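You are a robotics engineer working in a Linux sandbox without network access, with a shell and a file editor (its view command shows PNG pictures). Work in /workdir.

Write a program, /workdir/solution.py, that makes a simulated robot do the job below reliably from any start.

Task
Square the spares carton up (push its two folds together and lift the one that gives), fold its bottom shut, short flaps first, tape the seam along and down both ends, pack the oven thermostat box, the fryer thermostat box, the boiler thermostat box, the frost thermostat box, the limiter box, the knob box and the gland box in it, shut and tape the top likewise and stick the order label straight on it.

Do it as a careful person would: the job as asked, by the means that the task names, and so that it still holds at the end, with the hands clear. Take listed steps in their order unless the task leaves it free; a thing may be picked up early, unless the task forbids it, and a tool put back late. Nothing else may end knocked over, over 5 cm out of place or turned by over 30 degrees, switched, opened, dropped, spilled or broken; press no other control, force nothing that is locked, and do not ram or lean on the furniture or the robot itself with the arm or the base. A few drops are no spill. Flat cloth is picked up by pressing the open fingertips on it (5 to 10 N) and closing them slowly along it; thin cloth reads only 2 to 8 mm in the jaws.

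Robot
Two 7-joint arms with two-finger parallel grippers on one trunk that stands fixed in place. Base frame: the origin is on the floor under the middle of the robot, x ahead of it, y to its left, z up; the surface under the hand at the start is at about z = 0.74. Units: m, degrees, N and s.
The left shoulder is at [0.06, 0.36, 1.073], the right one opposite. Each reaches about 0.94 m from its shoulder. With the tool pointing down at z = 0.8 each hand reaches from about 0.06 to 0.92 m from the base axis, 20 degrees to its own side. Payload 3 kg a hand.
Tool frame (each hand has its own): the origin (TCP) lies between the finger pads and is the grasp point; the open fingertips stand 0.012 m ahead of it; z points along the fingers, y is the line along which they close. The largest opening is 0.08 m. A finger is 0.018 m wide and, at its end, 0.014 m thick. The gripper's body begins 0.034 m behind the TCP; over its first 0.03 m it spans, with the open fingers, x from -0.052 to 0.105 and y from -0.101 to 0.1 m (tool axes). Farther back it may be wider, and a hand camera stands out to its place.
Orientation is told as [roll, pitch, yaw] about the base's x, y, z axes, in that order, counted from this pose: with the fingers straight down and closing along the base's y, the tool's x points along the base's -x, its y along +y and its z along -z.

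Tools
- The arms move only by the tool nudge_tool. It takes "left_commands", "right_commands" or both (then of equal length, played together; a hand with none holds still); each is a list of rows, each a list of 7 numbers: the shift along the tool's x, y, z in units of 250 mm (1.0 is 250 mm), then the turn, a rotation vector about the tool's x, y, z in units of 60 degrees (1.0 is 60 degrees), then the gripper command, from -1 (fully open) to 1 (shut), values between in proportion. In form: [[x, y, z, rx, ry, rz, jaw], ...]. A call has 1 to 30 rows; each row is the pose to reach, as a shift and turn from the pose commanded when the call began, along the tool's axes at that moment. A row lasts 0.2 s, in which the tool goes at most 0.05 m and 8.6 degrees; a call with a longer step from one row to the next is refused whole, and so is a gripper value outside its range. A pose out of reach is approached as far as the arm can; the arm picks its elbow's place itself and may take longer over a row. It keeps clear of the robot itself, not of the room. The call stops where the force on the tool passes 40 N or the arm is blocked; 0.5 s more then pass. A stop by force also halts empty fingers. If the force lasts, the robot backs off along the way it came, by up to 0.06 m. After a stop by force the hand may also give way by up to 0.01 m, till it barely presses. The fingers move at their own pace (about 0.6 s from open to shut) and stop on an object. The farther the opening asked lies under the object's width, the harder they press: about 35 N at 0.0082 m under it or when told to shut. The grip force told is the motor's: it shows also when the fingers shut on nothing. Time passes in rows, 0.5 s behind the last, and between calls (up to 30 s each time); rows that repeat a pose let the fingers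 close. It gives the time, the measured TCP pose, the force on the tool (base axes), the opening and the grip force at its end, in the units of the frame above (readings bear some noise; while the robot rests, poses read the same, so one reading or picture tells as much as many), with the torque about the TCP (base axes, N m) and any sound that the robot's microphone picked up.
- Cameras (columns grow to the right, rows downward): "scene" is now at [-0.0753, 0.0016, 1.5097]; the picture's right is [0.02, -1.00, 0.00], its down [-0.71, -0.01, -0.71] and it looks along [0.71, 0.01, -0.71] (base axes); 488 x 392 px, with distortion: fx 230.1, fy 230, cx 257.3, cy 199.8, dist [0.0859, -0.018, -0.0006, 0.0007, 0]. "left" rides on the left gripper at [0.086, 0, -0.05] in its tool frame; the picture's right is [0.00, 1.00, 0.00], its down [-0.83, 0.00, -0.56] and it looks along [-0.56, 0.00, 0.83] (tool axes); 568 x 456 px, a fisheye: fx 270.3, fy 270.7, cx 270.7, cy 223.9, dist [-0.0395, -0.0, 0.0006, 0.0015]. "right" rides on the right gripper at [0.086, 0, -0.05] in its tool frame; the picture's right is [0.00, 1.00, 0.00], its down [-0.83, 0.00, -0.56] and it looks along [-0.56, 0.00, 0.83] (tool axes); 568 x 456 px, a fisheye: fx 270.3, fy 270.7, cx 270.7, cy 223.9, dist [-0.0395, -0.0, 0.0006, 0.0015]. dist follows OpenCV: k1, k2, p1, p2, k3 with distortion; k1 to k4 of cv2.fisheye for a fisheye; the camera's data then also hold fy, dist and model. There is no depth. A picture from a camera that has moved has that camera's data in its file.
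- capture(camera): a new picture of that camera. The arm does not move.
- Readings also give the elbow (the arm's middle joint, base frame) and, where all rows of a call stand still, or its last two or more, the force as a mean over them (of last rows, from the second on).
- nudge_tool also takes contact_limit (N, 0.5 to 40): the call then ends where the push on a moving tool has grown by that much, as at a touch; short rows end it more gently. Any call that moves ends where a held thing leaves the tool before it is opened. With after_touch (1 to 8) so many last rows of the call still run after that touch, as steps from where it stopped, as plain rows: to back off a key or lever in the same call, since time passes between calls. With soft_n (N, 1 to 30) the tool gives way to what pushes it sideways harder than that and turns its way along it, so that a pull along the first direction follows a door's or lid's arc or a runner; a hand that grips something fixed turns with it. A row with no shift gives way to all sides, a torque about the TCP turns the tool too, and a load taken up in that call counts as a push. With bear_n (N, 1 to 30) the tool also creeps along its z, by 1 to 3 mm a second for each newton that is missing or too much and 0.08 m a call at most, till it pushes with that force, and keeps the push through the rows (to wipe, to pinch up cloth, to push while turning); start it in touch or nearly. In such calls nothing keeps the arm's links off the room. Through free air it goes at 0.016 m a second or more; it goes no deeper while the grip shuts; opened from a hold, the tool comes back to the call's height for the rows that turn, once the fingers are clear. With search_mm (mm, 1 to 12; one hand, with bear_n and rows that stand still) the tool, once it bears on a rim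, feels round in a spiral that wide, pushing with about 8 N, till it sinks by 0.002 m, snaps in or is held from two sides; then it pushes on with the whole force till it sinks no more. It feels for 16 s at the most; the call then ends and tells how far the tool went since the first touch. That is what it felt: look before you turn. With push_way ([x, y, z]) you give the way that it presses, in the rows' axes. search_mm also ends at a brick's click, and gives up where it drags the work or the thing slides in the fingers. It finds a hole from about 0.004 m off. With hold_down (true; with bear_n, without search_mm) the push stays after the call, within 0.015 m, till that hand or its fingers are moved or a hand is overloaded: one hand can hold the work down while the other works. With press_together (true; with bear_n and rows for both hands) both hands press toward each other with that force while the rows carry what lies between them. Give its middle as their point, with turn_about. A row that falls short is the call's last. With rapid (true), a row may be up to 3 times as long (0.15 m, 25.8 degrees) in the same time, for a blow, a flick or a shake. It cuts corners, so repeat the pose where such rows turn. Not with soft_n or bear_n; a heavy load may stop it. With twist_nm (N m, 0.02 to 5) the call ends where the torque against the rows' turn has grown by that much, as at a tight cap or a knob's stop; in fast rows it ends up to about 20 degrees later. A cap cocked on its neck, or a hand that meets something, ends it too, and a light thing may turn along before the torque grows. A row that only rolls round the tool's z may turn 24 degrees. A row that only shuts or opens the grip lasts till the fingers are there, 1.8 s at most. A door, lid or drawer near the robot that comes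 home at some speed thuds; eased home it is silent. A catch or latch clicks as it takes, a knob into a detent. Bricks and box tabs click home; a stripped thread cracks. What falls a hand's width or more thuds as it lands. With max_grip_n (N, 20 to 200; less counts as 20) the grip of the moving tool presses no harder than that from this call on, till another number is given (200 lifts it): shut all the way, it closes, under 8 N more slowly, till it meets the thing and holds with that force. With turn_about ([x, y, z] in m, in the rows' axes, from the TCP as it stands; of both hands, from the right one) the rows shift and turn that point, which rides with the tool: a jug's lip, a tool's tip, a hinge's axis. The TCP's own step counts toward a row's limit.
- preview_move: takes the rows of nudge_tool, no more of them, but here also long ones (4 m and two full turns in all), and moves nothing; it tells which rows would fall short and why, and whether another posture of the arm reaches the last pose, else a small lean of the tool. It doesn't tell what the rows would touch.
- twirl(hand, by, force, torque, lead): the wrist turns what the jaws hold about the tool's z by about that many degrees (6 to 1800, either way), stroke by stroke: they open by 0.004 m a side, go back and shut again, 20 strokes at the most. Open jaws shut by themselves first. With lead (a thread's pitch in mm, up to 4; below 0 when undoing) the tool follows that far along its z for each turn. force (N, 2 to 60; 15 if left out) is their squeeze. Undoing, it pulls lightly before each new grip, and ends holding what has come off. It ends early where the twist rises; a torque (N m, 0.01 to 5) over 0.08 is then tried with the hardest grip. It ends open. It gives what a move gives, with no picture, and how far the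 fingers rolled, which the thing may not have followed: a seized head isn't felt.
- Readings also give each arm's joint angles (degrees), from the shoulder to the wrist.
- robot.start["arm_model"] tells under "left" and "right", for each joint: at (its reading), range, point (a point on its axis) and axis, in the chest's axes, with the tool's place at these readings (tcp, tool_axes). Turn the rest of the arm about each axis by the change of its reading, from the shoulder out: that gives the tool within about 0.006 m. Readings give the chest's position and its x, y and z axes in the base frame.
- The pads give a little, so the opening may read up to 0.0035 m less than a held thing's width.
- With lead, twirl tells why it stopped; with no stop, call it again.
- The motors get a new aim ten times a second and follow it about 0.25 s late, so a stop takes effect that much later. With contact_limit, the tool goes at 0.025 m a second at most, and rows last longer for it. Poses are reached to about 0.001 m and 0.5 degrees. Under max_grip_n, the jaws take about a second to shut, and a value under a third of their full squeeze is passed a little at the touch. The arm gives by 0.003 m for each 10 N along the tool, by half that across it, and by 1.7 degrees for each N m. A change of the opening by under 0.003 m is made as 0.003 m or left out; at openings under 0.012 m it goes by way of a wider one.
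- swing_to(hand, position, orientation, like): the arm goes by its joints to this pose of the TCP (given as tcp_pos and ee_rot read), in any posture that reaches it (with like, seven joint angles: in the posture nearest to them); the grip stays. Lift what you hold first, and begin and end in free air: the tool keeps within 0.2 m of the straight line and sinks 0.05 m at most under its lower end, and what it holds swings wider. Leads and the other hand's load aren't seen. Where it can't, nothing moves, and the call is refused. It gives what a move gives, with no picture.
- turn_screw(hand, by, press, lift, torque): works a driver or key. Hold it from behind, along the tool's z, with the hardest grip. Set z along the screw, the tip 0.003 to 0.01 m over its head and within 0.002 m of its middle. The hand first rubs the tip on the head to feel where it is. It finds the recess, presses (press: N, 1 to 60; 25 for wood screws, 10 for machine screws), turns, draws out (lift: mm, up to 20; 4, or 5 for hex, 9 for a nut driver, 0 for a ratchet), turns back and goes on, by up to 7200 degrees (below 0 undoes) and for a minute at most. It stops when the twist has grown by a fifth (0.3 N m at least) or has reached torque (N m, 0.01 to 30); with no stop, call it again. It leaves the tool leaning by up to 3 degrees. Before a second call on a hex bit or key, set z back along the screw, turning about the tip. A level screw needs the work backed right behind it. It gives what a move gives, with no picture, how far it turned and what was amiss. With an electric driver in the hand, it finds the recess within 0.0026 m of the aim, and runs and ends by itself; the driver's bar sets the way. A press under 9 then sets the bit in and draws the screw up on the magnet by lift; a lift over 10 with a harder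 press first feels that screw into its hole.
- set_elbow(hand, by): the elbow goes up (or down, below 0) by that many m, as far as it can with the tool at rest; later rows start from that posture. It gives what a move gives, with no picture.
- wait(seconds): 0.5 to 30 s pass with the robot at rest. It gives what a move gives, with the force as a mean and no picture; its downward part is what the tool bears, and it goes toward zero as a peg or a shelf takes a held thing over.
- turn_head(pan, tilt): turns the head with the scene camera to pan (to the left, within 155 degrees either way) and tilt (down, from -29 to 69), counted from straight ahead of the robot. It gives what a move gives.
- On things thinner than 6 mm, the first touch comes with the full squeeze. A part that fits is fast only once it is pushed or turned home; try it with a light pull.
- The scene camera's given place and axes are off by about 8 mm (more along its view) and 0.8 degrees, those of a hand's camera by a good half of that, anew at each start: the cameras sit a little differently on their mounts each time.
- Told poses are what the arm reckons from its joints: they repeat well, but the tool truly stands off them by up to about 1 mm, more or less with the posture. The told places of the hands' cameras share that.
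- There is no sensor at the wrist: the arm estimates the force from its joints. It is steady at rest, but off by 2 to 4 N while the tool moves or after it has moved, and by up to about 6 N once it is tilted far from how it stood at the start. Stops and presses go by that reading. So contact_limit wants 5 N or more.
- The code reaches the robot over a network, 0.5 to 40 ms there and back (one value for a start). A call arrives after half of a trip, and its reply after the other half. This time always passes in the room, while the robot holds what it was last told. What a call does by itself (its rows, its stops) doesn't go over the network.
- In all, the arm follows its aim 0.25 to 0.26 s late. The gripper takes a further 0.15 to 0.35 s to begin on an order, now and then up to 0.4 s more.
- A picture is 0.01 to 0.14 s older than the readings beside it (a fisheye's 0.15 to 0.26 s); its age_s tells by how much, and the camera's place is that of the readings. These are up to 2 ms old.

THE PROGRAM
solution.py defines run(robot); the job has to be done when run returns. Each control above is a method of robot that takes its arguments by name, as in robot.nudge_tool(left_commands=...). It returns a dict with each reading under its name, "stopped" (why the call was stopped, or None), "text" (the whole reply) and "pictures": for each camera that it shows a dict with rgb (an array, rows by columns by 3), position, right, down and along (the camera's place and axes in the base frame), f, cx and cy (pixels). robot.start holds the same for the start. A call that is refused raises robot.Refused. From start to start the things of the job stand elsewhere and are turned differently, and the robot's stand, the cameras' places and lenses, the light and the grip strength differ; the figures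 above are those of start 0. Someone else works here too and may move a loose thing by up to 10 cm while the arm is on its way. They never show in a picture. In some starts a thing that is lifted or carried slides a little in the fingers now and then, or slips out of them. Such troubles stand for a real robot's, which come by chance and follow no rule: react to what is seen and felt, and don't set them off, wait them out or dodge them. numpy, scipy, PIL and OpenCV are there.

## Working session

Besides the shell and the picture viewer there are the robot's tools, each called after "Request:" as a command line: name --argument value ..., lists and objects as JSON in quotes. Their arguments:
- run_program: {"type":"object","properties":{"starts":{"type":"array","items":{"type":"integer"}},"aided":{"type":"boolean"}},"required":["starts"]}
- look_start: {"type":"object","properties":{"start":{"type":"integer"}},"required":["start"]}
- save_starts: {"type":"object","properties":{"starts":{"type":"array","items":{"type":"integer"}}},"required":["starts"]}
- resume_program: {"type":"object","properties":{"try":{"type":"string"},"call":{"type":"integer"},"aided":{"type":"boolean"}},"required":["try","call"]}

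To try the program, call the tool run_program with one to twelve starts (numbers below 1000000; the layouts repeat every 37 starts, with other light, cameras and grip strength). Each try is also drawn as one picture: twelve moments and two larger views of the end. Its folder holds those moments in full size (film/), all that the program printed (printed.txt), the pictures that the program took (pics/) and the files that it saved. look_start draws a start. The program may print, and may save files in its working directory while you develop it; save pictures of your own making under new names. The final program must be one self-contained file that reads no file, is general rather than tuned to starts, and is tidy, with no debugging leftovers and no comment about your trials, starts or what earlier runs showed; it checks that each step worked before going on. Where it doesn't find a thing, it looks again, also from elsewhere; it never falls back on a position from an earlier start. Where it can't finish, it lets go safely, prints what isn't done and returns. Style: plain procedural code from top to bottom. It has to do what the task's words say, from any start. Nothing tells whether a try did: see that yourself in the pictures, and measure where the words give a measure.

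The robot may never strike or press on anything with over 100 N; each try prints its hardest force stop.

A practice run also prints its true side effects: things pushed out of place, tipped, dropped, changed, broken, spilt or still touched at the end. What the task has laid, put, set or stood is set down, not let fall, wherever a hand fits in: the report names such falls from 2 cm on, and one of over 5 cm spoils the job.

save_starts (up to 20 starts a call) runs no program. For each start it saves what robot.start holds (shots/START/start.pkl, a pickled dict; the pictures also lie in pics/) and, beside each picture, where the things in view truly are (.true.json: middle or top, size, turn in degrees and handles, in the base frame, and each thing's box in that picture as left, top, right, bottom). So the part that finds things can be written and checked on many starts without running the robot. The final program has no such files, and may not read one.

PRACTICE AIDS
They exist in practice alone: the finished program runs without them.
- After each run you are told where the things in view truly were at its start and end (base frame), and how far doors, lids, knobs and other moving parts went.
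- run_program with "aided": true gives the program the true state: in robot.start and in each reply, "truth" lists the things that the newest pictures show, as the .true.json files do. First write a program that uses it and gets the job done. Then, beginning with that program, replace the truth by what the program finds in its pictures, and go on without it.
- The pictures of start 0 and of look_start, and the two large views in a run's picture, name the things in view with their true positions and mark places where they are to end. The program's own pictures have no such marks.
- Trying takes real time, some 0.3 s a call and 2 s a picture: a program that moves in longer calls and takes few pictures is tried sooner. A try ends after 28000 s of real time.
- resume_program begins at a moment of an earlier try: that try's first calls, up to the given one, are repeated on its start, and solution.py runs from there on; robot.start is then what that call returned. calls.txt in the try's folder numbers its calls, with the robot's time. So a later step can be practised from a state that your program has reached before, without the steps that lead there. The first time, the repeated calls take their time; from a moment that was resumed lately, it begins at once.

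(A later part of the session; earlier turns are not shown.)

```bash
cd /workdir/dev; cat core.py
```

```text
from collections import namedtuple
from contextlib import suppress
from itertools import product
from types import SimpleNamespace

import cv2
import numpy as np
from scipy.ndimage import correlate1d
from scipy.optimize import least_squares
from scipy.spatial.transform import Rotation as Rot

X, Y, Z = np.eye(3)
DOWN = np.diag([-1.0, 1.0, -1.0])  # tool axes with the fingers down, closing along y
SIDE = {'left': 1, 'right': -1}
SHOULDER = {hand: 0.06 * X + 0.36 * side * Y for hand, side in SIDE.items()}  # seen from above
TABLE, ABOVE = 0.74, 1.0  # heights of the table and for carrying

LONG, WIDE, CARD, FLAP = 0.120, 0.085, 0.004, 0.085  # the carton: half its inside length and width, thickness, length of a flap
BOTTOM_UP, TOP_UP = 0.929, 0.845  # height of its shut upper face, either way up
HUB = np.array([0.0775, 0.0263, 0])  # the middle of the tape gun's roll, from the place of its grip
LABEL_Z = 0.815  # height of the label on its feeder
BOXES = {'oven thermostat': ('red', 0.052, 0.074, 0.040), 'fryer thermostat': ('yellow', 0.052, 0.074, 0.040),
         'boiler thermostat': ('blue', 0.052, 0.074, 0.040), 'frost thermostat': ('green', 0.052, 0.074, 0.040),
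         'limiter': ('orange', 0.046, 0.060, 0.036), 'knob': ('white', 0.048, 0.050, 0.042), 'gland': ('purple', 0.046, 0.060, 0.030)}
Block = namedtuple('Block', 'centre yaw size')  # stands on the table; size[0] lies along yaw


class Trouble(Exception):
    """A step did not work."""


class S:
    """What the robot last told and was last told, and where the things of the job were last seen."""
    robot = reply = None
    aim, jaw, mounts, gains, heard = {}, {}, {}, {}, ''
    corner = flat = spot = centre = yaw = top = gun = home = label = None
    boxes, piles, armed = {}, [], False


# ---------------------------------------------------------------- geometry

def A(*v):
    return np.array(v, float)


def unit(v):
    return np.asarray(v, float) / np.linalg.norm(v)


def sin(deg):
    return np.sin(np.radians(deg))


def cos(deg):
    return np.cos(np.radians(deg))


def way(bearing):
    return A(cos(bearing), sin(bearing), 0)


def azimuth(v):
    return np.degrees(np.arctan2(v[1], v[0]))


def near(angle, ref, period=360):
    """The equivalent of angle that lies nearest to ref."""
    return ref + (angle - ref + period / 2) % period - period / 2


def rot(axis, deg):
    return Rot.from_rotvec(unit(axis) * np.radians(deg)).as_matrix()


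def at(p, z):
    return A(p[0], p[1], z)


def upright(yaw):
    """Tool axes with the fingers straight down; the camera looks toward this azimuth."""
    return rot(Z, yaw) @ DOWN


def leaning(toward, lean):
    """Tool axes with the fingers lean degrees from straight down toward a direction, camera on top."""
    z, x = toward * sin(lean) - Z * cos(lean), toward * cos(lean) + Z * sin(lean)
    return np.column_stack([x, np.cross(z, x), z])


def touching(point, R, across=0.009, along=0.0):
    """The pose that puts an edge or corner of the fingertips on point."""
    return point - R @ A(across, along, 0.012), R


def split(hand, R):
    """Tilt (a rotation vector) and twist (degrees, within the wrist's range) of a hand."""
    axis = np.cross(-Z, R[:, 2])
    size = np.linalg.norm(axis)
    tilt = axis / size * np.arctan2(size, -R[2, 2]) if size > 1e-9 else np.zeros(3)
    twist = azimuth((Rot.from_rotvec(-tilt).as_matrix() @ R @ DOWN)[:, 0])
    return tilt, near(twist, -SIDE[hand] * (55 if R[2, 2] < -0.52 else 20))


# ---------------------------------------------------------------- arms

def pose(hand):
    turn = Rot.from_euler('xyz', S.reply[hand + '_ee_rot'], degrees=True).as_matrix()
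    return A(*S.reply[hand + '_tcp_pos']), turn @ DOWN


def lag(hand):
    """How far the tool is held back from where it was sent."""
    return S.aim[hand][0] - pose(hand)[0]


def opening(hand):
    return S.reply[hand + '_opening']


def begin(robot):
    S.robot, S.reply = robot, robot.start
    for hand in SIDE:
        S.aim[hand], S.jaw[hand] = pose(hand), opening(hand)
    S.mounts, S.gains, S.boxes, S.piles, S.top, S.home, S.armed = {}, {}, {}, [0] * 4, None, None, False


def play(paths, jaws=None, **options):
    """Run a list of poses (and an opening, or a list of them) per hand."""
    count = len(next(iter(paths.values())))
    widths = {hand: np.broadcast_to((jaws or {}).get(hand, S.jaw[hand]), count) for hand in paths}
    wide = any(Rot.from_matrix(S.aim[hand][1].T @ R).magnitude() > 2.6 for hand in paths for _, R in paths[hand])
    size = 20 if wide else 30
    for first in range(0, count, size):
        part, rows = slice(first, first + size), {}
        for hand, path in paths.items():
            p0, R0 = S.aim[hand]
            rows[hand + '_commands'] = [
                [*(R0.T @ (p - p0) / 0.25).tolist(), *(Rot.from_matrix(R0.T @ R).as_rotvec(degrees=True) / 60).tolist(),
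                 float(np.clip(1 - width / 0.04, -1, 1))] for (p, R), width in zip(path[part], widths[hand][part])]
            S.jaw[hand] = widths[hand][part][-1]
        S.reply = S.robot.nudge_tool(**rows, **options)
        lines = S.reply['text'].split('\n')
        S.heard += ''.join(line for line in lines if line.startswith('heard'))
        halt = S.reply['stopped'] or ('a pose is out of reach' if 'hand out of reach' in S.reply['text'] else None)
        for hand, path in paths.items():
            S.aim[hand] = pose(hand) if halt else path[part][-1]
        if halt and 'left the tool' in halt:
            S.reply = S.robot.wait(seconds=1.5)  # the emptied jaws take a moment to shut
        need(not halt, halt)


def go(step=0.04, turn=8, jaws=None, hold=0, options=None, **targets):
    """Move one or both hands through a pose or a list of poses, by step m and turn degrees a row."""
    targets = {hand: t if isinstance(t, list) else [t] for hand, t in targets.items()}
    paths = {hand: [S.aim[hand]] for hand in targets}
    for leg in zip(*targets.values()):
        legs, rows = {}, 1
        for hand, (p1, R1) in zip(targets, leg):
            p0, R0 = paths[hand][-1]
            (t0, w0), (t1, w1) = split(hand, R0), split(hand, R1)
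            legs[hand] = np.r_[p0, t0, w0], np.r_[p1, t1, w1]
            rows = max(rows, np.linalg.norm(p1 - p0) / step, (np.degrees(np.linalg.norm(t1 - t0)) + abs(w1 - w0)) / turn)
        for hand, (a, b) in legs.items():
            for v in np.linspace(a, b, int(np.ceil(rows - 1e-6)) + 1)[1:]:
                paths[hand].append((v[:3], Rot.from_rotvec(v[3:6]).as_matrix() @ upright(v[6])))
    play({hand: path[1:] + path[-1:] * hold for hand, path in paths.items()}, jaws, **(options or {}))


def both(poses, jaw=None, **how):
    """Move both hands through poses(hand)."""
    go(left=poses('left'), right=poses('right'), jaws=None if jaw is None else dict.fromkeys(SIDE, jaw), **how)


def shifted(hand, by):
    return S.aim[hand][0] + by, S.aim[hand][1]


def shift(hand, by, **how):
    go(**{hand: shifted(hand, by)}, **how)


def grip(hand, width, rows=3, **options):
    play({hand: [S.aim[hand]] * rows}, {hand: width}, **options)


def need(fact, otherwise):
    if not fact:
        raise Trouble(otherwise)


def pose_at(hand, joints):
    """The tool's pose at these joint angles."""
    model = S.robot.start['arm_model'][hand]
    turns = Rot.from_rotvec(np.radians(joints - A(*model['at']))[:, None] * np.array(model['axis'])).as_matrix()
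    R, p = np.eye(3), np.zeros(3)
    for turn, point in zip(turns, np.array(model['point'])):
        R, p = R @ turn, p + R @ (point - turn @ point)
    return R @ model['tcp'] + p + S.robot.start['chest position'], R @ np.array(model['tool_axes']).T


def posture(hand, p, R, swivel=0):
    """Joint angles for a pose with the elbow up and clear of the joints' ends, or None."""
    low, high = np.array(S.robot.start['arm_model'][hand]['range']).T
    side, (tilt, twist) = SIDE[hand], split(hand, R)
    bearing = -side * azimuth(p - SHOULDER[hand])
    guess = A(bearing, 25, 0, 110, -side * np.degrees(tilt[0]), 55, bearing + side * twist)

    def error(q):
        p1, R1 = pose_at(hand, q)
        cramped = np.maximum(0, 20 - np.minimum(q - low, high - q))
        return np.r_[1000 * (p - p1), 300 * Rot.from_matrix(R @ R1.T).as_rotvec(), 0.01 * (q[2] - swivel), 0.03 * cramped]

    found = least_squares(error, np.clip(guess, low + 4, high - 4), bounds=(low + 3, high - 3), max_nfev=40)
    return found.x if np.linalg.norm(found.fun[:6]) < 1 else None


def settle(hand, swivel=0):
    """Bring the arm back to its usual posture and onto its aim if it has wandered, or swing the elbow out by swivel degrees."""
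    (p, R), now = S.aim[hand], A(*S.reply[hand + '_joint angles'])
    joints = posture(hand, p, R, swivel)
    wandered = joints is not None and np.abs(joints - now).max() > (10 if swivel else 35)
    if wandered or (S.jaw[hand] > 0 and np.linalg.norm(lag(hand)) > 0.0015):
        print('   settle', hand, wandered and (np.round(now), np.round(joints)), mm(lag(hand)))  #DEV
        try:
            S.reply = S.robot.swing_to(hand=hand, position=p.tolist(), like=(joints if wandered else now).tolist(),
                                       orientation=Rot.from_matrix(R @ DOWN).as_euler('xyz', degrees=True).tolist())
        except S.robot.Refused:
            S.reply = S.robot.set_elbow(hand=hand, by=0.3)
            print('   refused', qq(), mm(lag(hand)))  #DEV
        S.aim[hand] = pose(hand) if S.reply['stopped'] else (p, R)


def elbows_up(*hands):
    """Leaning a hand swings its elbow out until forearm and hand line up; this brings it back with the tool at rest."""
    for hand in hands or SIDE:
        if abs(S.reply[hand + '_joint angles'][2]) > 25:
            S.reply = S.robot.set_elbow(hand=hand, by=0.3)
            print('   elbow', hand, S.reply['stopped'], qq(), mm(lag(hand)))  #DEV


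def drawn_in(hand, p, height):
    """The place at this height above p, or as near to it as the arm reaches."""
    arm = at(p, 0) - SHOULDER[hand]
    return at(SHOULDER[hand] + arm * min(1, 0.74 / np.linalg.norm(arm)), height)


def rising(hand, height):
    p, R = S.aim[hand]
    return [(at(p, max(p[2], 0.88)), R), (drawn_in(hand, p, max(p[2], height)), R)]


def over(hand, p, R, width=None, swivel=0, height=ABOVE):
    """Rise, cross over to above p and turn the hand on the way."""
    go(**{hand: rising(hand, height) + [(drawn_in(hand, p, height), R)]}, jaws={hand: width} if width else None)
    settle(hand, swivel)


def park():
    both(lambda hand: rising(hand, 1.1) + [(A(0.42, 0.48 * SIDE[hand], 1.1), DOWN)], jaw=0.08)
    for hand in SIDE:
        settle(hand)


def inward(hand, line=Y):
    """The direction along line that leads from this hand's side to the middle."""
    return -SIDE[hand] * line * np.sign(line[1])


def stand_back(aside=0.0):
    """Both hands rise and go to the sides of the working spot, looking at it."""
    def path(hand):
        p, R = S.aim[hand]
        rest, high = at(S.spot + aside, 1.0) - 0.33 * inward(hand), max(p[2], 1.0)
        return [(at(p, high), R), (at(rest, high), leaning(inward(hand), 78)), (rest, leaning(inward(hand), 78))]

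    both(path, jaw=0.08, hold=1)
    for hand in SIDE:
        settle(hand)
```

```bash
cd /workdir/dev; cat vision.py see.py
```

```text
# ---------------------------------------------------------------- seeing

PAINTS = {'red': (-15, 13, 0.42), 'orange': (15, 37, 0.7), 'yellow': (39, 66, 0.66),  # hue from, to; least saturation in the shade
          'green': (111, 155, 0.48), 'blue': (200, 240, 0.38), 'purple': (250, 324, 0.24)}
Prism = namedtuple('Prism', 'colour corners edges')  # corners: one end face, then the other; edges: those to use, or None for all
Fit = namedtuple('Fit', 'values share')  # share: how much of the outline was seen where it should be


def blur(image, sigma):
    return cv2.GaussianBlur(image, (0, 0), sigma)


def view_of(camera, picture):
    rgb = blur(np.float32(picture['rgb'] * S.gains.get(camera, 1) / 255), 0.6)
    return SimpleNamespace(camera=camera, lens=picture, rgb=rgb, hsv=cv2.cvtColor(rgb, cv2.COLOR_RGB2HSV), masks={})


def look(*cameras):
    replies = [S.robot.capture(camera=camera) for camera in cameras]
    for camera, reply in zip(cameras, replies): record(camera, reply)  #DEV
    return [view_of(camera, reply['pictures'][camera]) for camera, reply in zip(cameras, replies)]


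def look_down(hand, p, yaw=0, height=1.14):
    """The view of an upright hand from above p."""
    over(hand, p, upright(yaw), 0.08, height=height)
    grip(hand, 0.08, 1)
    return look(hand)


def placed(view, mounts=None):
    """The camera's place and axes, corrected for how it sits on its mount."""
    mount = (mounts or S.mounts).get(view.camera, np.zeros(6))
    axes = np.column_stack([view.lens[key] for key in ('right', 'down', 'along')])
    return view.lens['position'] + axes @ mount[:3], axes @ cv2.Rodrigues(mount[3:])[0]


def project(view, points, mounts=None):
    (eye, axes), lens = placed(view, mounts), view.lens
    q, k = (points - eye) @ axes, lens['dist']
    if lens['model'] == 'fisheye':
        off = np.hypot(q[..., 0], q[..., 1]) + 1e-9
        t = np.arctan2(off, q[..., 2])
        xy = q[..., :2] * (t * np.polyval([*k[3::-1], 1], t * t) / off)[..., None]
    else:
        a, b = np.moveaxis(np.clip(q[..., :2] / np.maximum(q[..., 2:], 1e-3), -1.4, 1.4), -1, 0)
        r = a * a + b * b
        s = np.polyval([k[4], k[1], k[0], 1], r)
        xy = np.stack([a * s + 2 * k[2] * a * b + k[3] * (r + 2 * a * a), b * s + 2 * k[3] * a * b + k[2] * (r + 2 * b * b)], -1)
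    return xy * A(lens['f'], lens['fy']) + A(lens['cx'], lens['cy'])


def in_sight(view, uv):
    """Which pixels lie in the picture and, for a hand's camera, within its round and clear of the palm."""
    rows, columns = view.rgb.shape[:2]
    inside = (uv > 3).all(-1) & (uv < (columns - 4, rows - 4)).all(-1)
    if view.camera == 'scene':
        return inside
    return inside & (np.linalg.norm(uv - (view.lens['cx'], view.lens['cy']), axis=-1) < 0.99 * view.lens['f']) & (uv[..., 1] < 0.82 * rows)


def sample(image, uv):
    return cv2.remap(image, uv.astype(np.float32), None, cv2.INTER_LINEAR)


def grid(area, z, step):
    """Points at height z all over an area (x from, to, y from, to)."""
    x, y = np.meshgrid(np.arange(*area[:2], step), np.arange(*area[2:], step))
    return np.stack([x, y, np.full_like(x, z)], -1)


def matching(view, low, high, pale):
    """How well each pixel keeps to a range of hues and a least saturation, from 0 to 1."""
    hue, saturation, value = np.moveaxis(view.hsv, -1, 0)
    pale = np.minimum(pale, 0.26 * np.percentile(value, 99) / (value + 0.001))  # colours look paler in the glare of a lamp
    margins = [((high - low) / 2 - np.abs(near(hue - (low + high) / 2, 0))) / 6, (saturation - pale) / 0.1, (value - 0.06) / 0.03]
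    return np.clip(0.5 + np.min(margins, axis=0), 0, 1).astype(np.float32)


def card_mask(view):
    """What is brown, and as brown as the carton in the middle of the table looks in this light."""
    match, uv = matching(view, 10, 48, 0.33), project(view, grid((0.5, 0.8, -0.2, 0.2), TABLE + 0.02, 0.01))
    card = sample(view.hsv, uv)[in_sight(view, uv) & (sample(match, uv) > 0.5)]
    if len(card) > 10:
        offset = view.hsv - np.median(card, axis=0) * np.float32((1, 0.72, 1))
        match = np.minimum(match, np.clip(0.5 + np.minimum((9 - offset[..., 0]) / 6, offset[..., 1] / 0.1), 0, 1))
    return match


def paint_mask(view, paint):
    """What has this paint; a label counts with the paint round it."""
    match = matching(view, *PAINTS[paint])
    blobs = cv2.morphologyEx(np.uint8(match > 0.5), cv2.MORPH_CLOSE, np.ones((3, 3)))
    for hull in map(cv2.convexHull, cv2.findContours(blobs, cv2.RETR_LIST, cv2.CHAIN_APPROX_SIMPLE)[0]):
        if cv2.arcLength(hull, True) < 0.4 * view.lens['f'] / (view.lens['position'][2] - TABLE - 0.04):
            cv2.fillPoly(match, [hull], 1)
    return match


def mask(view, colour):
    """How well each pixel matches a colour; white counts in doublings of brightness."""
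    if colour not in view.masks:
        view.masks[colour] = (paint_mask(view, colour) if colour in PAINTS else card_mask(view) if colour == 'card'
                              else np.log2(view.rgb.min(2) + 0.04))
    return view.masks[colour]


def block(centre, yaw, size, z=TABLE):
    """The corners of a block that stands at height z."""
    foot = at(centre, z) + (A((1, -1, 0), (1, 1, 0), (-1, 1, 0), (-1, -1, 0)) * size / 2) @ rot(Z, yaw).T
    return np.vstack([foot, foot + size[2] * Z])


def outline(view, corners):
    """The edges of a prism that bound it in the picture, as pairs of corner numbers."""
    count, eye, middle = len(corners) // 2, placed(view)[0], corners.mean(0)
    ring, axis = np.arange(count), corners[count] - corners[0]
    normals = np.cross(corners[(ring + 1) % count] - corners[ring], axis)
    normals *= np.sign(((corners[ring] - middle) * normals).sum(1))[:, None]
    front = ((eye - corners[ring]) * normals).sum(1) > 0
    ends = (eye - corners[0]) @ axis < 0, (eye - corners[count]) @ axis > 0
    return ([(i + end * count, (i + 1) % count + end * count) for end in (0, 1) for i in ring if front[i] != ends[end]]
            + [(i, i + count) for i in ring if front[i] != front[i - 1]])


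def edge_marks(view, prism, radius):
    """Points of a prism's outline (as weights of its corners), the outward normals, and where along them the picture has that edge."""
    uv, weights = project(view, prism.corners), []
    for i, j in outline(view, prism.corners):
        if prism.edges is None or (i, j) in prism.edges:
            count = int(np.clip(np.linalg.norm(uv[i] - uv[j]) / 4, 1, 30))
            for t in 0.05 + 0.9 * (np.arange(count) + 0.5) / count:
                weights.append([(1 - s) * np.eye(len(uv))[i] + s * np.eye(len(uv))[j] for s in (t, t + 0.01)])
    weights = np.reshape(weights, (-1, 2, len(uv)))
    weights = weights[in_sight(view, project(view, weights[:, 0] @ prism.corners))]
    if not len(weights):
        return weights[:, 0], np.zeros((0, 2)), np.zeros(0), 0
    here, ahead = np.moveaxis(project(view, weights @ prism.corners), 1, 0)
    normals = (ahead - here)[:, ::-1] * (1, -1)
    inside = project(view, 0.99 * weights[:, 0] @ prism.corners + 0.01 * prism.corners.mean(0)) - here
    normals *= (-np.sign((normals * inside).sum(1)) / (np.linalg.norm(normals, axis=1) + 1e-9))[:, None]
    offsets = np.arange(-radius - 3, radius + 3.1, 0.5)
    line = here[:, None] + offsets[:, None] * normals[:, None]
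    drop = correlate1d(sample(mask(view, prism.colour), line), [1, 1, 1, 1, 1, 0, 0, 0, -1, -1, -1, -1, -1], axis=1) / 5
    best = np.argmax(np.where(np.abs(offsets) <= radius, drop - 0.15 * np.abs(offsets) / radius, -1), axis=1)
    steep = np.square(np.gradient(sample(view.rgb, line), axis=1)).sum(2) ** 2 * (np.abs(offsets - offsets[best][:, None]) <= 2) + 1e-20
    spots = (here * normals).sum(1) + steep @ offsets / steep.sum(1)
    found = drop[np.arange(len(best)), best] > 0.35
    return weights[found, 0], normals[found], spots[found], len(found)


def fit(views, model, start, spread, reach=0.02, fine=0.002, mounts=lambda values: {}):
    """Adjust a model's values, from start and by about spread, to edges found within reach of its outline and at last within fine."""
    values = np.array(start, float)
    scales = [view.lens['f'] / np.linalg.norm(model(values)[0].corners.mean(0) - view.lens['position']) for view in views]

    def misses(values):
        prisms = model(values)
        return np.concatenate([((project(view, weights @ prisms[k].corners, mounts(values)) * normals).sum(1) - spots) / radius
                               for view, k, radius, weights, normals, spots, _ in marks])

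    for within in (reach, reach / 2, reach / 4, fine):
        S.mounts.update(mounts(values))
        radii = [max(3, round(within * scale)) for scale in scales]
        marks = [(view, k, radius, *edge_marks(view, prism, radius))
                 for view, radius in zip(views, radii) for k, prism in enumerate(model(values))]
        for strict in (1.5, 3, 4):
            miss = misses(values)
            slopes = np.column_stack([misses(values + 1e-3 * step) - miss for step in np.diag(spread)]) / 1e-3
            trust = 9 / (1 + (strict * miss) ** 2)
            pull = slopes.T @ (trust * miss) + (values - start) / spread
            values = values - spread * np.linalg.solve(slopes.T * trust @ slopes + np.eye(len(values)), pull)
    S.mounts.update(mounts(values))
    return Fit(values, (np.abs(misses(values)) < 0.5).sum() / max(12, sum(mark[-1] for mark in marks)))


def best_fit(views, model, starts, spread, reach=0.02, enough=1, fine=0.002):
    """The best of the fits from several starts, or the first that is good enough."""
    best = Fit(None, -1)
    for start in starts:
        best = max(best, fit(views, model, start, spread, reach, fine), key=lambda found: found.share)
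        if best.share > enough:
            break
    return best


def patches(views, colour, z, size, area, count=3, other=()):
    """The middles of the patches of about this size that stand out most in a colour, at height z in an area.
    What has one of the other colours is left out."""
    points, match, found = grid(area, z, 0.004), 0, []
    for view in views:
        uv = project(view, points)
        seen = in_sight(view, uv).astype(np.float32)
        for paint in other:
            seen *= sample(mask(view, paint), uv) < 0.5
        shown = seen * sample(mask(view, colour), uv)
        inner, outer = (blur(shown, sigma) / (blur(seen, sigma) + 1e-6) for sigma in (size / 0.016, size / 0.006))
        match = match + (inner - outer) * blur(seen, size / 0.016)
    while len(found) < count and match.max() > 0.06:
        found.append(at(points.reshape(-1, 3)[match.argmax()], 0))
        match[np.linalg.norm(points - at(found[-1], z), axis=-1) < size] = 0
    return found


# ---------------------------------------------------------------- finding the things

def flat_carton(v):
    """The outer edges of the flat carton's upper flaps; the short ones slope down to the left fold."""
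    prisms = []
    for side, rim in ((1, [(1, 2), (5, 6)]), (-1, [(3, 0), (7, 4)])):
        long, short = (block(at(v, 0) + rot(Z, v[2]) @ A(along, side * (0.051 + depth / 2), 0), v[2], A(length, depth, CARD), TABLE + 0.01)
                       for along, length, depth in ((0.085, 0.233, 0.085), (-0.12, 0.163, 0.0825)))
        prisms += [Prism('card', long, rim + [(0, 1), (4, 5)]),
                   Prism('card', short - 0.006 * np.outer([0, 0, 1, 1] * 2, Z), [(2, 3), (6, 7)])]
    return prisms


def flat_carton_in(views):
    """The middle and turn of the flat carton, or None."""
    starts = [(*p[:2], yaw) for p in patches(views, 'card', TABLE + 0.01, 0.3, (0.4, 0.92, -0.45, 0.5), 2) for yaw in range(-170, 0, 20)]
    found = best_fit(views, flat_carton, starts, A(0.05, 0.05, 20), 0.05, 0.9)
    return A(*found.values[:2], near(found.values[2], -90, 180)) if found.share > 0.45 else None


def balance_colours(views, flat):
    """Take out as much of each camera's colour cast as makes the flat carton look like card; gives the views anew."""
    points = at(flat, TABLE + 0.012) + grid((-0.08, 0.08, -0.14, 0.14), 0, 0.01)
    for camera in {view.camera for view in views}:
        shots = [(view, project(view, points)) for view in views if view.camera == camera]
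        card = np.median(np.vstack([sample(view.lens['rgb'], uv)[in_sight(view, uv)] for view, uv in shots]), axis=0) + 1
        S.gains[camera] = np.clip(card, *np.minimum(256, card[1] * A((1.26, 1, 0.6), (1.37, 1, 0.66)))) / card
    return [view_of(view.camera, view.lens) for view in views]


def adjust_cameras(views, flat):
    """Work out from several views of the flat carton how the cameras sit on their mounts, and where it truly lies."""
    cameras = sorted({view.camera for view in views})
    loose = np.outer([2 if camera == 'scene' else 1 for camera in cameras], (0.003, 0.003, 0.005, 0.005, 0.005, 0.005)).ravel()
    found = fit(views, flat_carton, np.r_[flat, 0 * loose], np.r_[0.02, 0.02, 3, loose], 0.035,
                mounts=lambda v: dict(zip(cameras, v[3:].reshape(-1, 6))))
    print('   cameras', round(found.share, 2), *[mm(m) for m in S.mounts.values()])  #DEV
    if found.share < 0.8:
        S.mounts.clear()
        raise Trouble('the views of the flat carton do not agree')
    return found.values[:3]


def standing_carton(v):
    """The upright edges of the walls and the edges that rest on the table, for a place, a turn and a skew."""
    def ring(long, wide, z):
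        return at(v, z) + A((1, -1), (1, 1), (-1, 1), (-1, -1)) @ A((LONG + long) * way(v[2]), (WIDE + wide) * way(v[2] + 90 + v[3]))

    return [Prism('card', np.vstack([ring(0.0023, 0.0023, z) for z in (S.top - 0.1, S.top - 0.008)]), [(i, i + 4) for i in range(4)]),
            Prism('card', np.vstack([ring(0.0012, 0.003, z) for z in (TABLE + 0.002, S.top)]), [(i, (i + 1) % 4) for i in range(4)])]


def see_carton(views, skew=3):
    """Note where the standing carton is in these views; gives its place, turn and skew as they appear, or None."""
    offsets = sorted(product(np.arange(-0.12, 0.13, 0.04), repeat=2), key=lambda offset: np.hypot(*offset))
    turns = [(0, 0), (0, skew), (0, -skew)] + [(turn, 0) for turn in (90, 25, -25, 65, -65)]
    starts = [(*(S.centre[:2] + offset), S.yaw + turn, slant) for offset in offsets for turn, slant in turns]
    found = best_fit(views, standing_carton, starts, A(0.03, 0.03, 15, skew), 0.03, 0.81, 0.008)
    if found.share > 0.65:
        S.centre, S.yaw = at(found.values, 0), found.values[2] + found.values[3] * (skew < 5 and abs(sin(found.values[2])) > 0.7)
        chk_carton(found)  #DEV
        return found.values


def find_carton(skew=3):
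    """Stand back and look at the carton from both sides."""
    for aside in (0, 0.08, -0.08):
        stand_back(aside * X)
        views = look('left', 'right')
        seen = see_carton(views, skew)
        if seen is not None:
            return views, seen
    raise Trouble('the carton is not standing where it should')


def long_flap_angle(views, seen, far):
    """How far the long flap that is away from the robot, or toward it, is folded in."""
    along, inn = way(seen[2]), way(near(seen[2] + 90 + seen[3], 180 * far, 180))

    def flap(v):
        out, face = inn * sin(v[0]) + Z * cos(v[0]), Z * sin(v[0]) - inn * cos(v[0])
        end = at(seen, S.top - CARD) - WIDE * inn + A(0 * out, FLAP * out, FLAP * out + CARD * face, CARD * face)
        corners = np.vstack([end + side * (LONG - 0.003) * along for side in (-1, 1)])
        return [Prism('card', corners, [(0, 1), (2, 3), (4, 5), (6, 7), (1, 5), (2, 6)])]

    def merit(found):
        rim = np.linspace(*(A(0.06, 0.47, 0.47, 0) @ flap(found.values)[0].corners.reshape(2, 4, 3)), 20)[None, 1:-1]
        return found.share + np.mean([sample(mask(view, 'card'), project(view, rim)) for view in views])

    return max((fit(views, flap, [angle], A(10), 0.008, 0.008) for angle in range(-15, 65, 6)), key=merit).values[0]


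def short_flaps_down(views):
    """Whether each side view has an edge where its short flap ends when it lies level."""
    steps = []
    for view in views:
        inn = inward(view.camera, way(S.yaw))
        strip = np.linspace(-0.015, 0.015, 9)[:, None, None] * np.cross(Z, inn) + np.arange(-0.03, 0.02, 0.002)[:, None] * inn
        colours = np.log(sample(view.rgb, project(view, at(S.centre, S.top - 0.002) + (FLAP - LONG) * inn + strip)) + 0.04)
        steps.append(np.median(np.abs(colours[:, 6:] - colours[:, :-6]).max(axis=(1, 2))))
    print('   shorts', np.round(steps, 2))  #DEV
    return min(steps) > 0.4


def is_taped(views, start, end):
    """Whether a line on the carton, from its upper middle along and up, is of a deeper colour than the card on both sides."""
    line = np.linspace(start, end, 23) @ A(way(near(S.yaw, 0, 180)), Z)
    points = at(S.centre, S.top) + line + A(-0.055, -0.01, 0.01, 0.055)[:, None, None] * way(S.yaw + 90)
    depths = [sample(view.hsv[..., 1], project(view, points)) for view in views]
    covered = np.any([depth[1:3].min(0) > np.median(depth[::3]) + 0.08 for depth in depths], axis=0)
    print('   seam', start, covered.mean(), *[f'{d[1:3].min():.2f}/{np.median(d[::3]):.2f}' for d in depths])  #DEV
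    return covered.mean() > 0.85


def seam_is_taped():
    return is_taped(find_carton()[0], (-0.11, 0), (0.11, 0))


def end_is_taped(end):
    """Whether the tape runs down the far (1) or the near (-1) end wall."""
    views = look_down('left', S.centre + A(0.15 * end, 0.1, 0), -90 - 75 * end, S.top + 0.08)
    return is_taped(views, (end * (LONG + CARD), -0.012), (end * (LONG + CARD), -0.04))


def box_model(name, size, depth=1.0):
    """A box's outline down to a share of its height, for its sides may be too dark to show its colour."""
    return lambda v: [Prism(BOXES[name][0], block(v, v[2], A(1, 1, depth) * size, TABLE + (1 - depth) * size[2]), None)]


def in_the_open(view, place):
    """Whether what is seen at this place stands out on the dark table, and is no part of the carton or of the tape gun."""
    gun = Block(S.gun[0] + rot(Z, S.gun[1]) @ A(0.042, 0.017, 0), S.gun[1], (0.307, 0.125, 0.058))
    carton, p = packing_carton() if S.top else flat_block(), at(place, TABLE + 0.03)
    rings = p + A(0.018, 0.06)[:, None, None] * np.array([way(angle) for angle in range(0, 360, 30)])
    inner, outer = np.median(sample(view.hsv[..., 2], project(view, rings)), axis=1)
    return inner > outer and clearance(np.linspace(p, view.lens['position'], 40), [gun, carton]) > 0.002


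def box_in(views, name, area):
    """The box that fits the views best within an area, lying on whichever face, and how well it does."""
    colour, a, b, c = BOXES[name]
    best, last = (0, None), S.boxes.get(name)
    places = patches(views, colour, TABLE + 0.035, 0.06, area, 8, () if colour in PAINTS else PAINTS)
    places = [place for place in places if in_the_open(views[0], place)][:3]
    plain = ([(*last.centre[:2], last.yaw)] if last else []) + [(*place[:2], yaw) for place in places for yaw in range(0, 180, 30)]
    shaken = [(*(place + 0.015 * way(aside))[:2], yaw) for place in places[:2] for aside in range(0, 360, 90) for yaw in range(15, 180, 30)]
    for starts, (size, doubt), depth in product((plain, shaken), (((a, b, c), 0), ((c, b, a), 0.15), ((c, a, b), 0.15)), (1, 0.01)):
        if best[0] < (0.93 if starts is plain else 0.8) - doubt:
            found = best_fit(views, box_model(name, size, depth), starts, A(0.02, 0.02, 40), 0.014, 0.93)
            if found.share - doubt > best[0] and in_the_open(views[0], found.values):
                best = found.share - doubt, Block(at(found.values, 0), found.values[2], size)
    return best


def find_boxes(names, least=0.5):
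    """Look down on the left part of the table, from one place after another, until these boxes have been seen well."""
    best = dict.fromkeys(names, (least, None))
    for tried, (x, y, yaw) in enumerate(((0.6, 0.32, 0), (0.72, 0.3, -60), (0.55, 0.16, 0), (0.62, 0.5, -100))):
        unsure = [name for name in names if best[name][0] < (0.82 if tried < 2 else 0.62) or not best[name][1]]
        views = look_down('left', A(x, y, 0), yaw) if unsure else []
        for name in unsure:
            best[name] = max(best[name], box_in(views, name, (0.44, 0.97, -0.2, 0.64)), key=lambda found: found[0])
            chk_box(name, *best[name], 0.005)  #DEV
    for name, (_, box) in best.items():
        need(box, f'the {name} box is not to be seen')
        S.boxes[name] = box


def lying_gun(v):
    """The red hub and handle of the tape gun, for the place of its grip and its turn."""
    hub, handle = (at(v, 0) + rot(Z, v[2]) @ offset for offset in (at(HUB, 0.794), -0.045 * X))
    ring = hub + 0.037 * np.array([way(angle) for angle in range(0, 360, 15)])
    return [Prism('red', np.vstack([ring - 0.003 * Z, ring]), None),
            Prism('red', block(handle, v[2], A(0.13, 0.021, 0.022), 0.76), [(1, 2), (2, 3), (3, 0), (5, 6), (6, 7), (7, 4)])]


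def gun_in(views):
    """The place of the gun's grip and its turn, or None."""
    hubs = patches(views, 'red', 0.794, 0.08, (0.44, 0.97, -0.62, 0))
    starts = [(*(hub - 0.082 * way(yaw + 19))[:2], yaw) for hub in hubs for yaw in (0, 12, -12, 24, -24, 36, -36, 48, -48)]
    found = best_fit(views, lying_gun, starts, A(0.02, 0.02, 15), 0.015, 0.95, 0.006)
    if found.share > 0.8:
        chk_gun(found)  #DEV
        return at(found.values, 0), found.values[2]


def handle_in(views):
    """The middle of the gun's handle and the way from there to its roll, whichever side it lies on, or None."""
    def handle(v):
        corners = block(0 * X, 0, A(0.125, 0.027 + v[5], 0.027 - v[5]), v[5] / 2 - 0.0135)
        return [Prism('red', v[:3] + corners @ (rot(Z, v[3]) @ rot(Y, v[4])).T, None)]

    def roll_seen(yaw):
        points = grid(around(found.values[:3] + 0.12 * way(yaw), 0.06), 0.78, 0.005)
        shown = sample(np.maximum(mask(views[0], 'red'), mask(views[0], 'orange')), project(views[0], points))
        return shown.mean() * (clearance(points.mean((0, 1))[None], [shut_carton()]) > 0)

    tries = product(patches(views, 'red', 0.775, 0.08, (0.42, 1.0, -0.65, 0.15)), (0, -0.03, 0.03), range(0, 180, 20))
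    starts = [(*at(p + d * way(yaw), 0.775), yaw, 0, 0) for p, d, yaw in tries]
    found = best_fit(views, handle, starts, A(0.03, 0.03, 0.01, 30, 10, 0.004), 0.02, 0.93, 0.008)
    print('   handle', starts and (mm(found.values[:3]), np.round(found.values[3:] * (1, 1, 1000)), np.round([roll_seen(y) for y in found.values[3] + A(0, 180)], 2)), round(found.share, 2))  #DEV
    if found.share > 0.65:
        return found.values[:3], near(max(found.values[3] + A(0, 180), key=roll_seen), 0)


def slide_in_jaws(views):
    """How far the held gun has slid along its handle."""
    p, R = pose('right')

    def handle(v):
        return [Prism('red', p + block(A(0.053 + v[0], v[1]), 0, A(0.113, 0.021, 0.025), -0.013) @ BRACE @ R.T, None)]

    found = best_fit(views, handle, [(slide, 0) for slide in (0, -0.03, -0.06)], A(0.02, 0.005), enough=0.7)
    print('   slide', mm(found.values), round(found.share, 2)); gun_truth('gun start')  #DEV
    need(found.share > 0.42, 'the tape gun does not sit well in the jaws')
    return found.values[0]


def label_in(views, z=LABEL_Z, area=(0.45, 0.9, -0.7, -0.22), raised=0.0):
    """The middle of the label and the way its long side runs, or None. Its near end may be raised."""
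    def sheet(v):
        return [Prism('white', block(v, v[2], A(0.114 - raised / 8, 0.076, 0.0002), z) + raised * np.outer([0, 0, 1, 1] * 2, Z), None)]

    tries = product(patches(views, 'white', z, 0.09, area), (0, 25, -25, 50, -50, 75, -75), (0, -0.02, 0.02))
    found = best_fit(views, sheet, [(*(p + d * way(heading))[:2], heading) for p, heading, d in tries], A(0.02, 0.02, 30), 0.02, 0.95)
    if found.share > (0.65 if raised else 0.75) and in_sight(views[0], project(views[0], sheet(found.values)[0].corners)).all():
        chk_label(found)  #DEV
        return at(found.values, 0), near(found.values[2], 0, 180)


def around(p, reach):
    return np.repeat(p[:2], 2) + reach * A(-1, 1, -1, 1)


def find_on_right(what, thing_in, views):
    """Find a thing in these views, or else by looking down on the right part of the table from other places."""
    found = thing_in(views)
    for x, y, yaw in ((0.6, -0.36, 0), (0.68, -0.25, -30), (0.55, -0.5, 20)):
        found = found or thing_in(look_down('right', A(x, y, 0), yaw))
    need(found, f'the {what} is not to be seen')
    return found


def table_corner(views):
    """The table's front left corner, from the pale rim that runs round its top."""
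    def rim(across, offsets, along, stretch):
        points = TABLE * Z + offsets[:, None, None] * across + stretch[:, None] * along
        votes = 0
        for view in views:
            uv = project(view, points)
            bright, seen = sample(mask(view, 'white'), uv), in_sight(view, uv)
            ridge = bright - np.maximum(np.roll(bright, 4, 0), np.roll(bright, -4, 0))
            votes = votes + (np.clip(ridge, 0, 0.5) * seen).sum(1)
        return offsets[4 + votes[4:-4].argmax()]

    return A(rim(X, np.arange(0.34, 0.6, 0.005), Y, np.arange(-0.4, 0.45, 0.01)),
             rim(Y, np.arange(0.42, 0.8, 0.005), X, np.arange(0.52, 0.9, 0.01)), 0)
```

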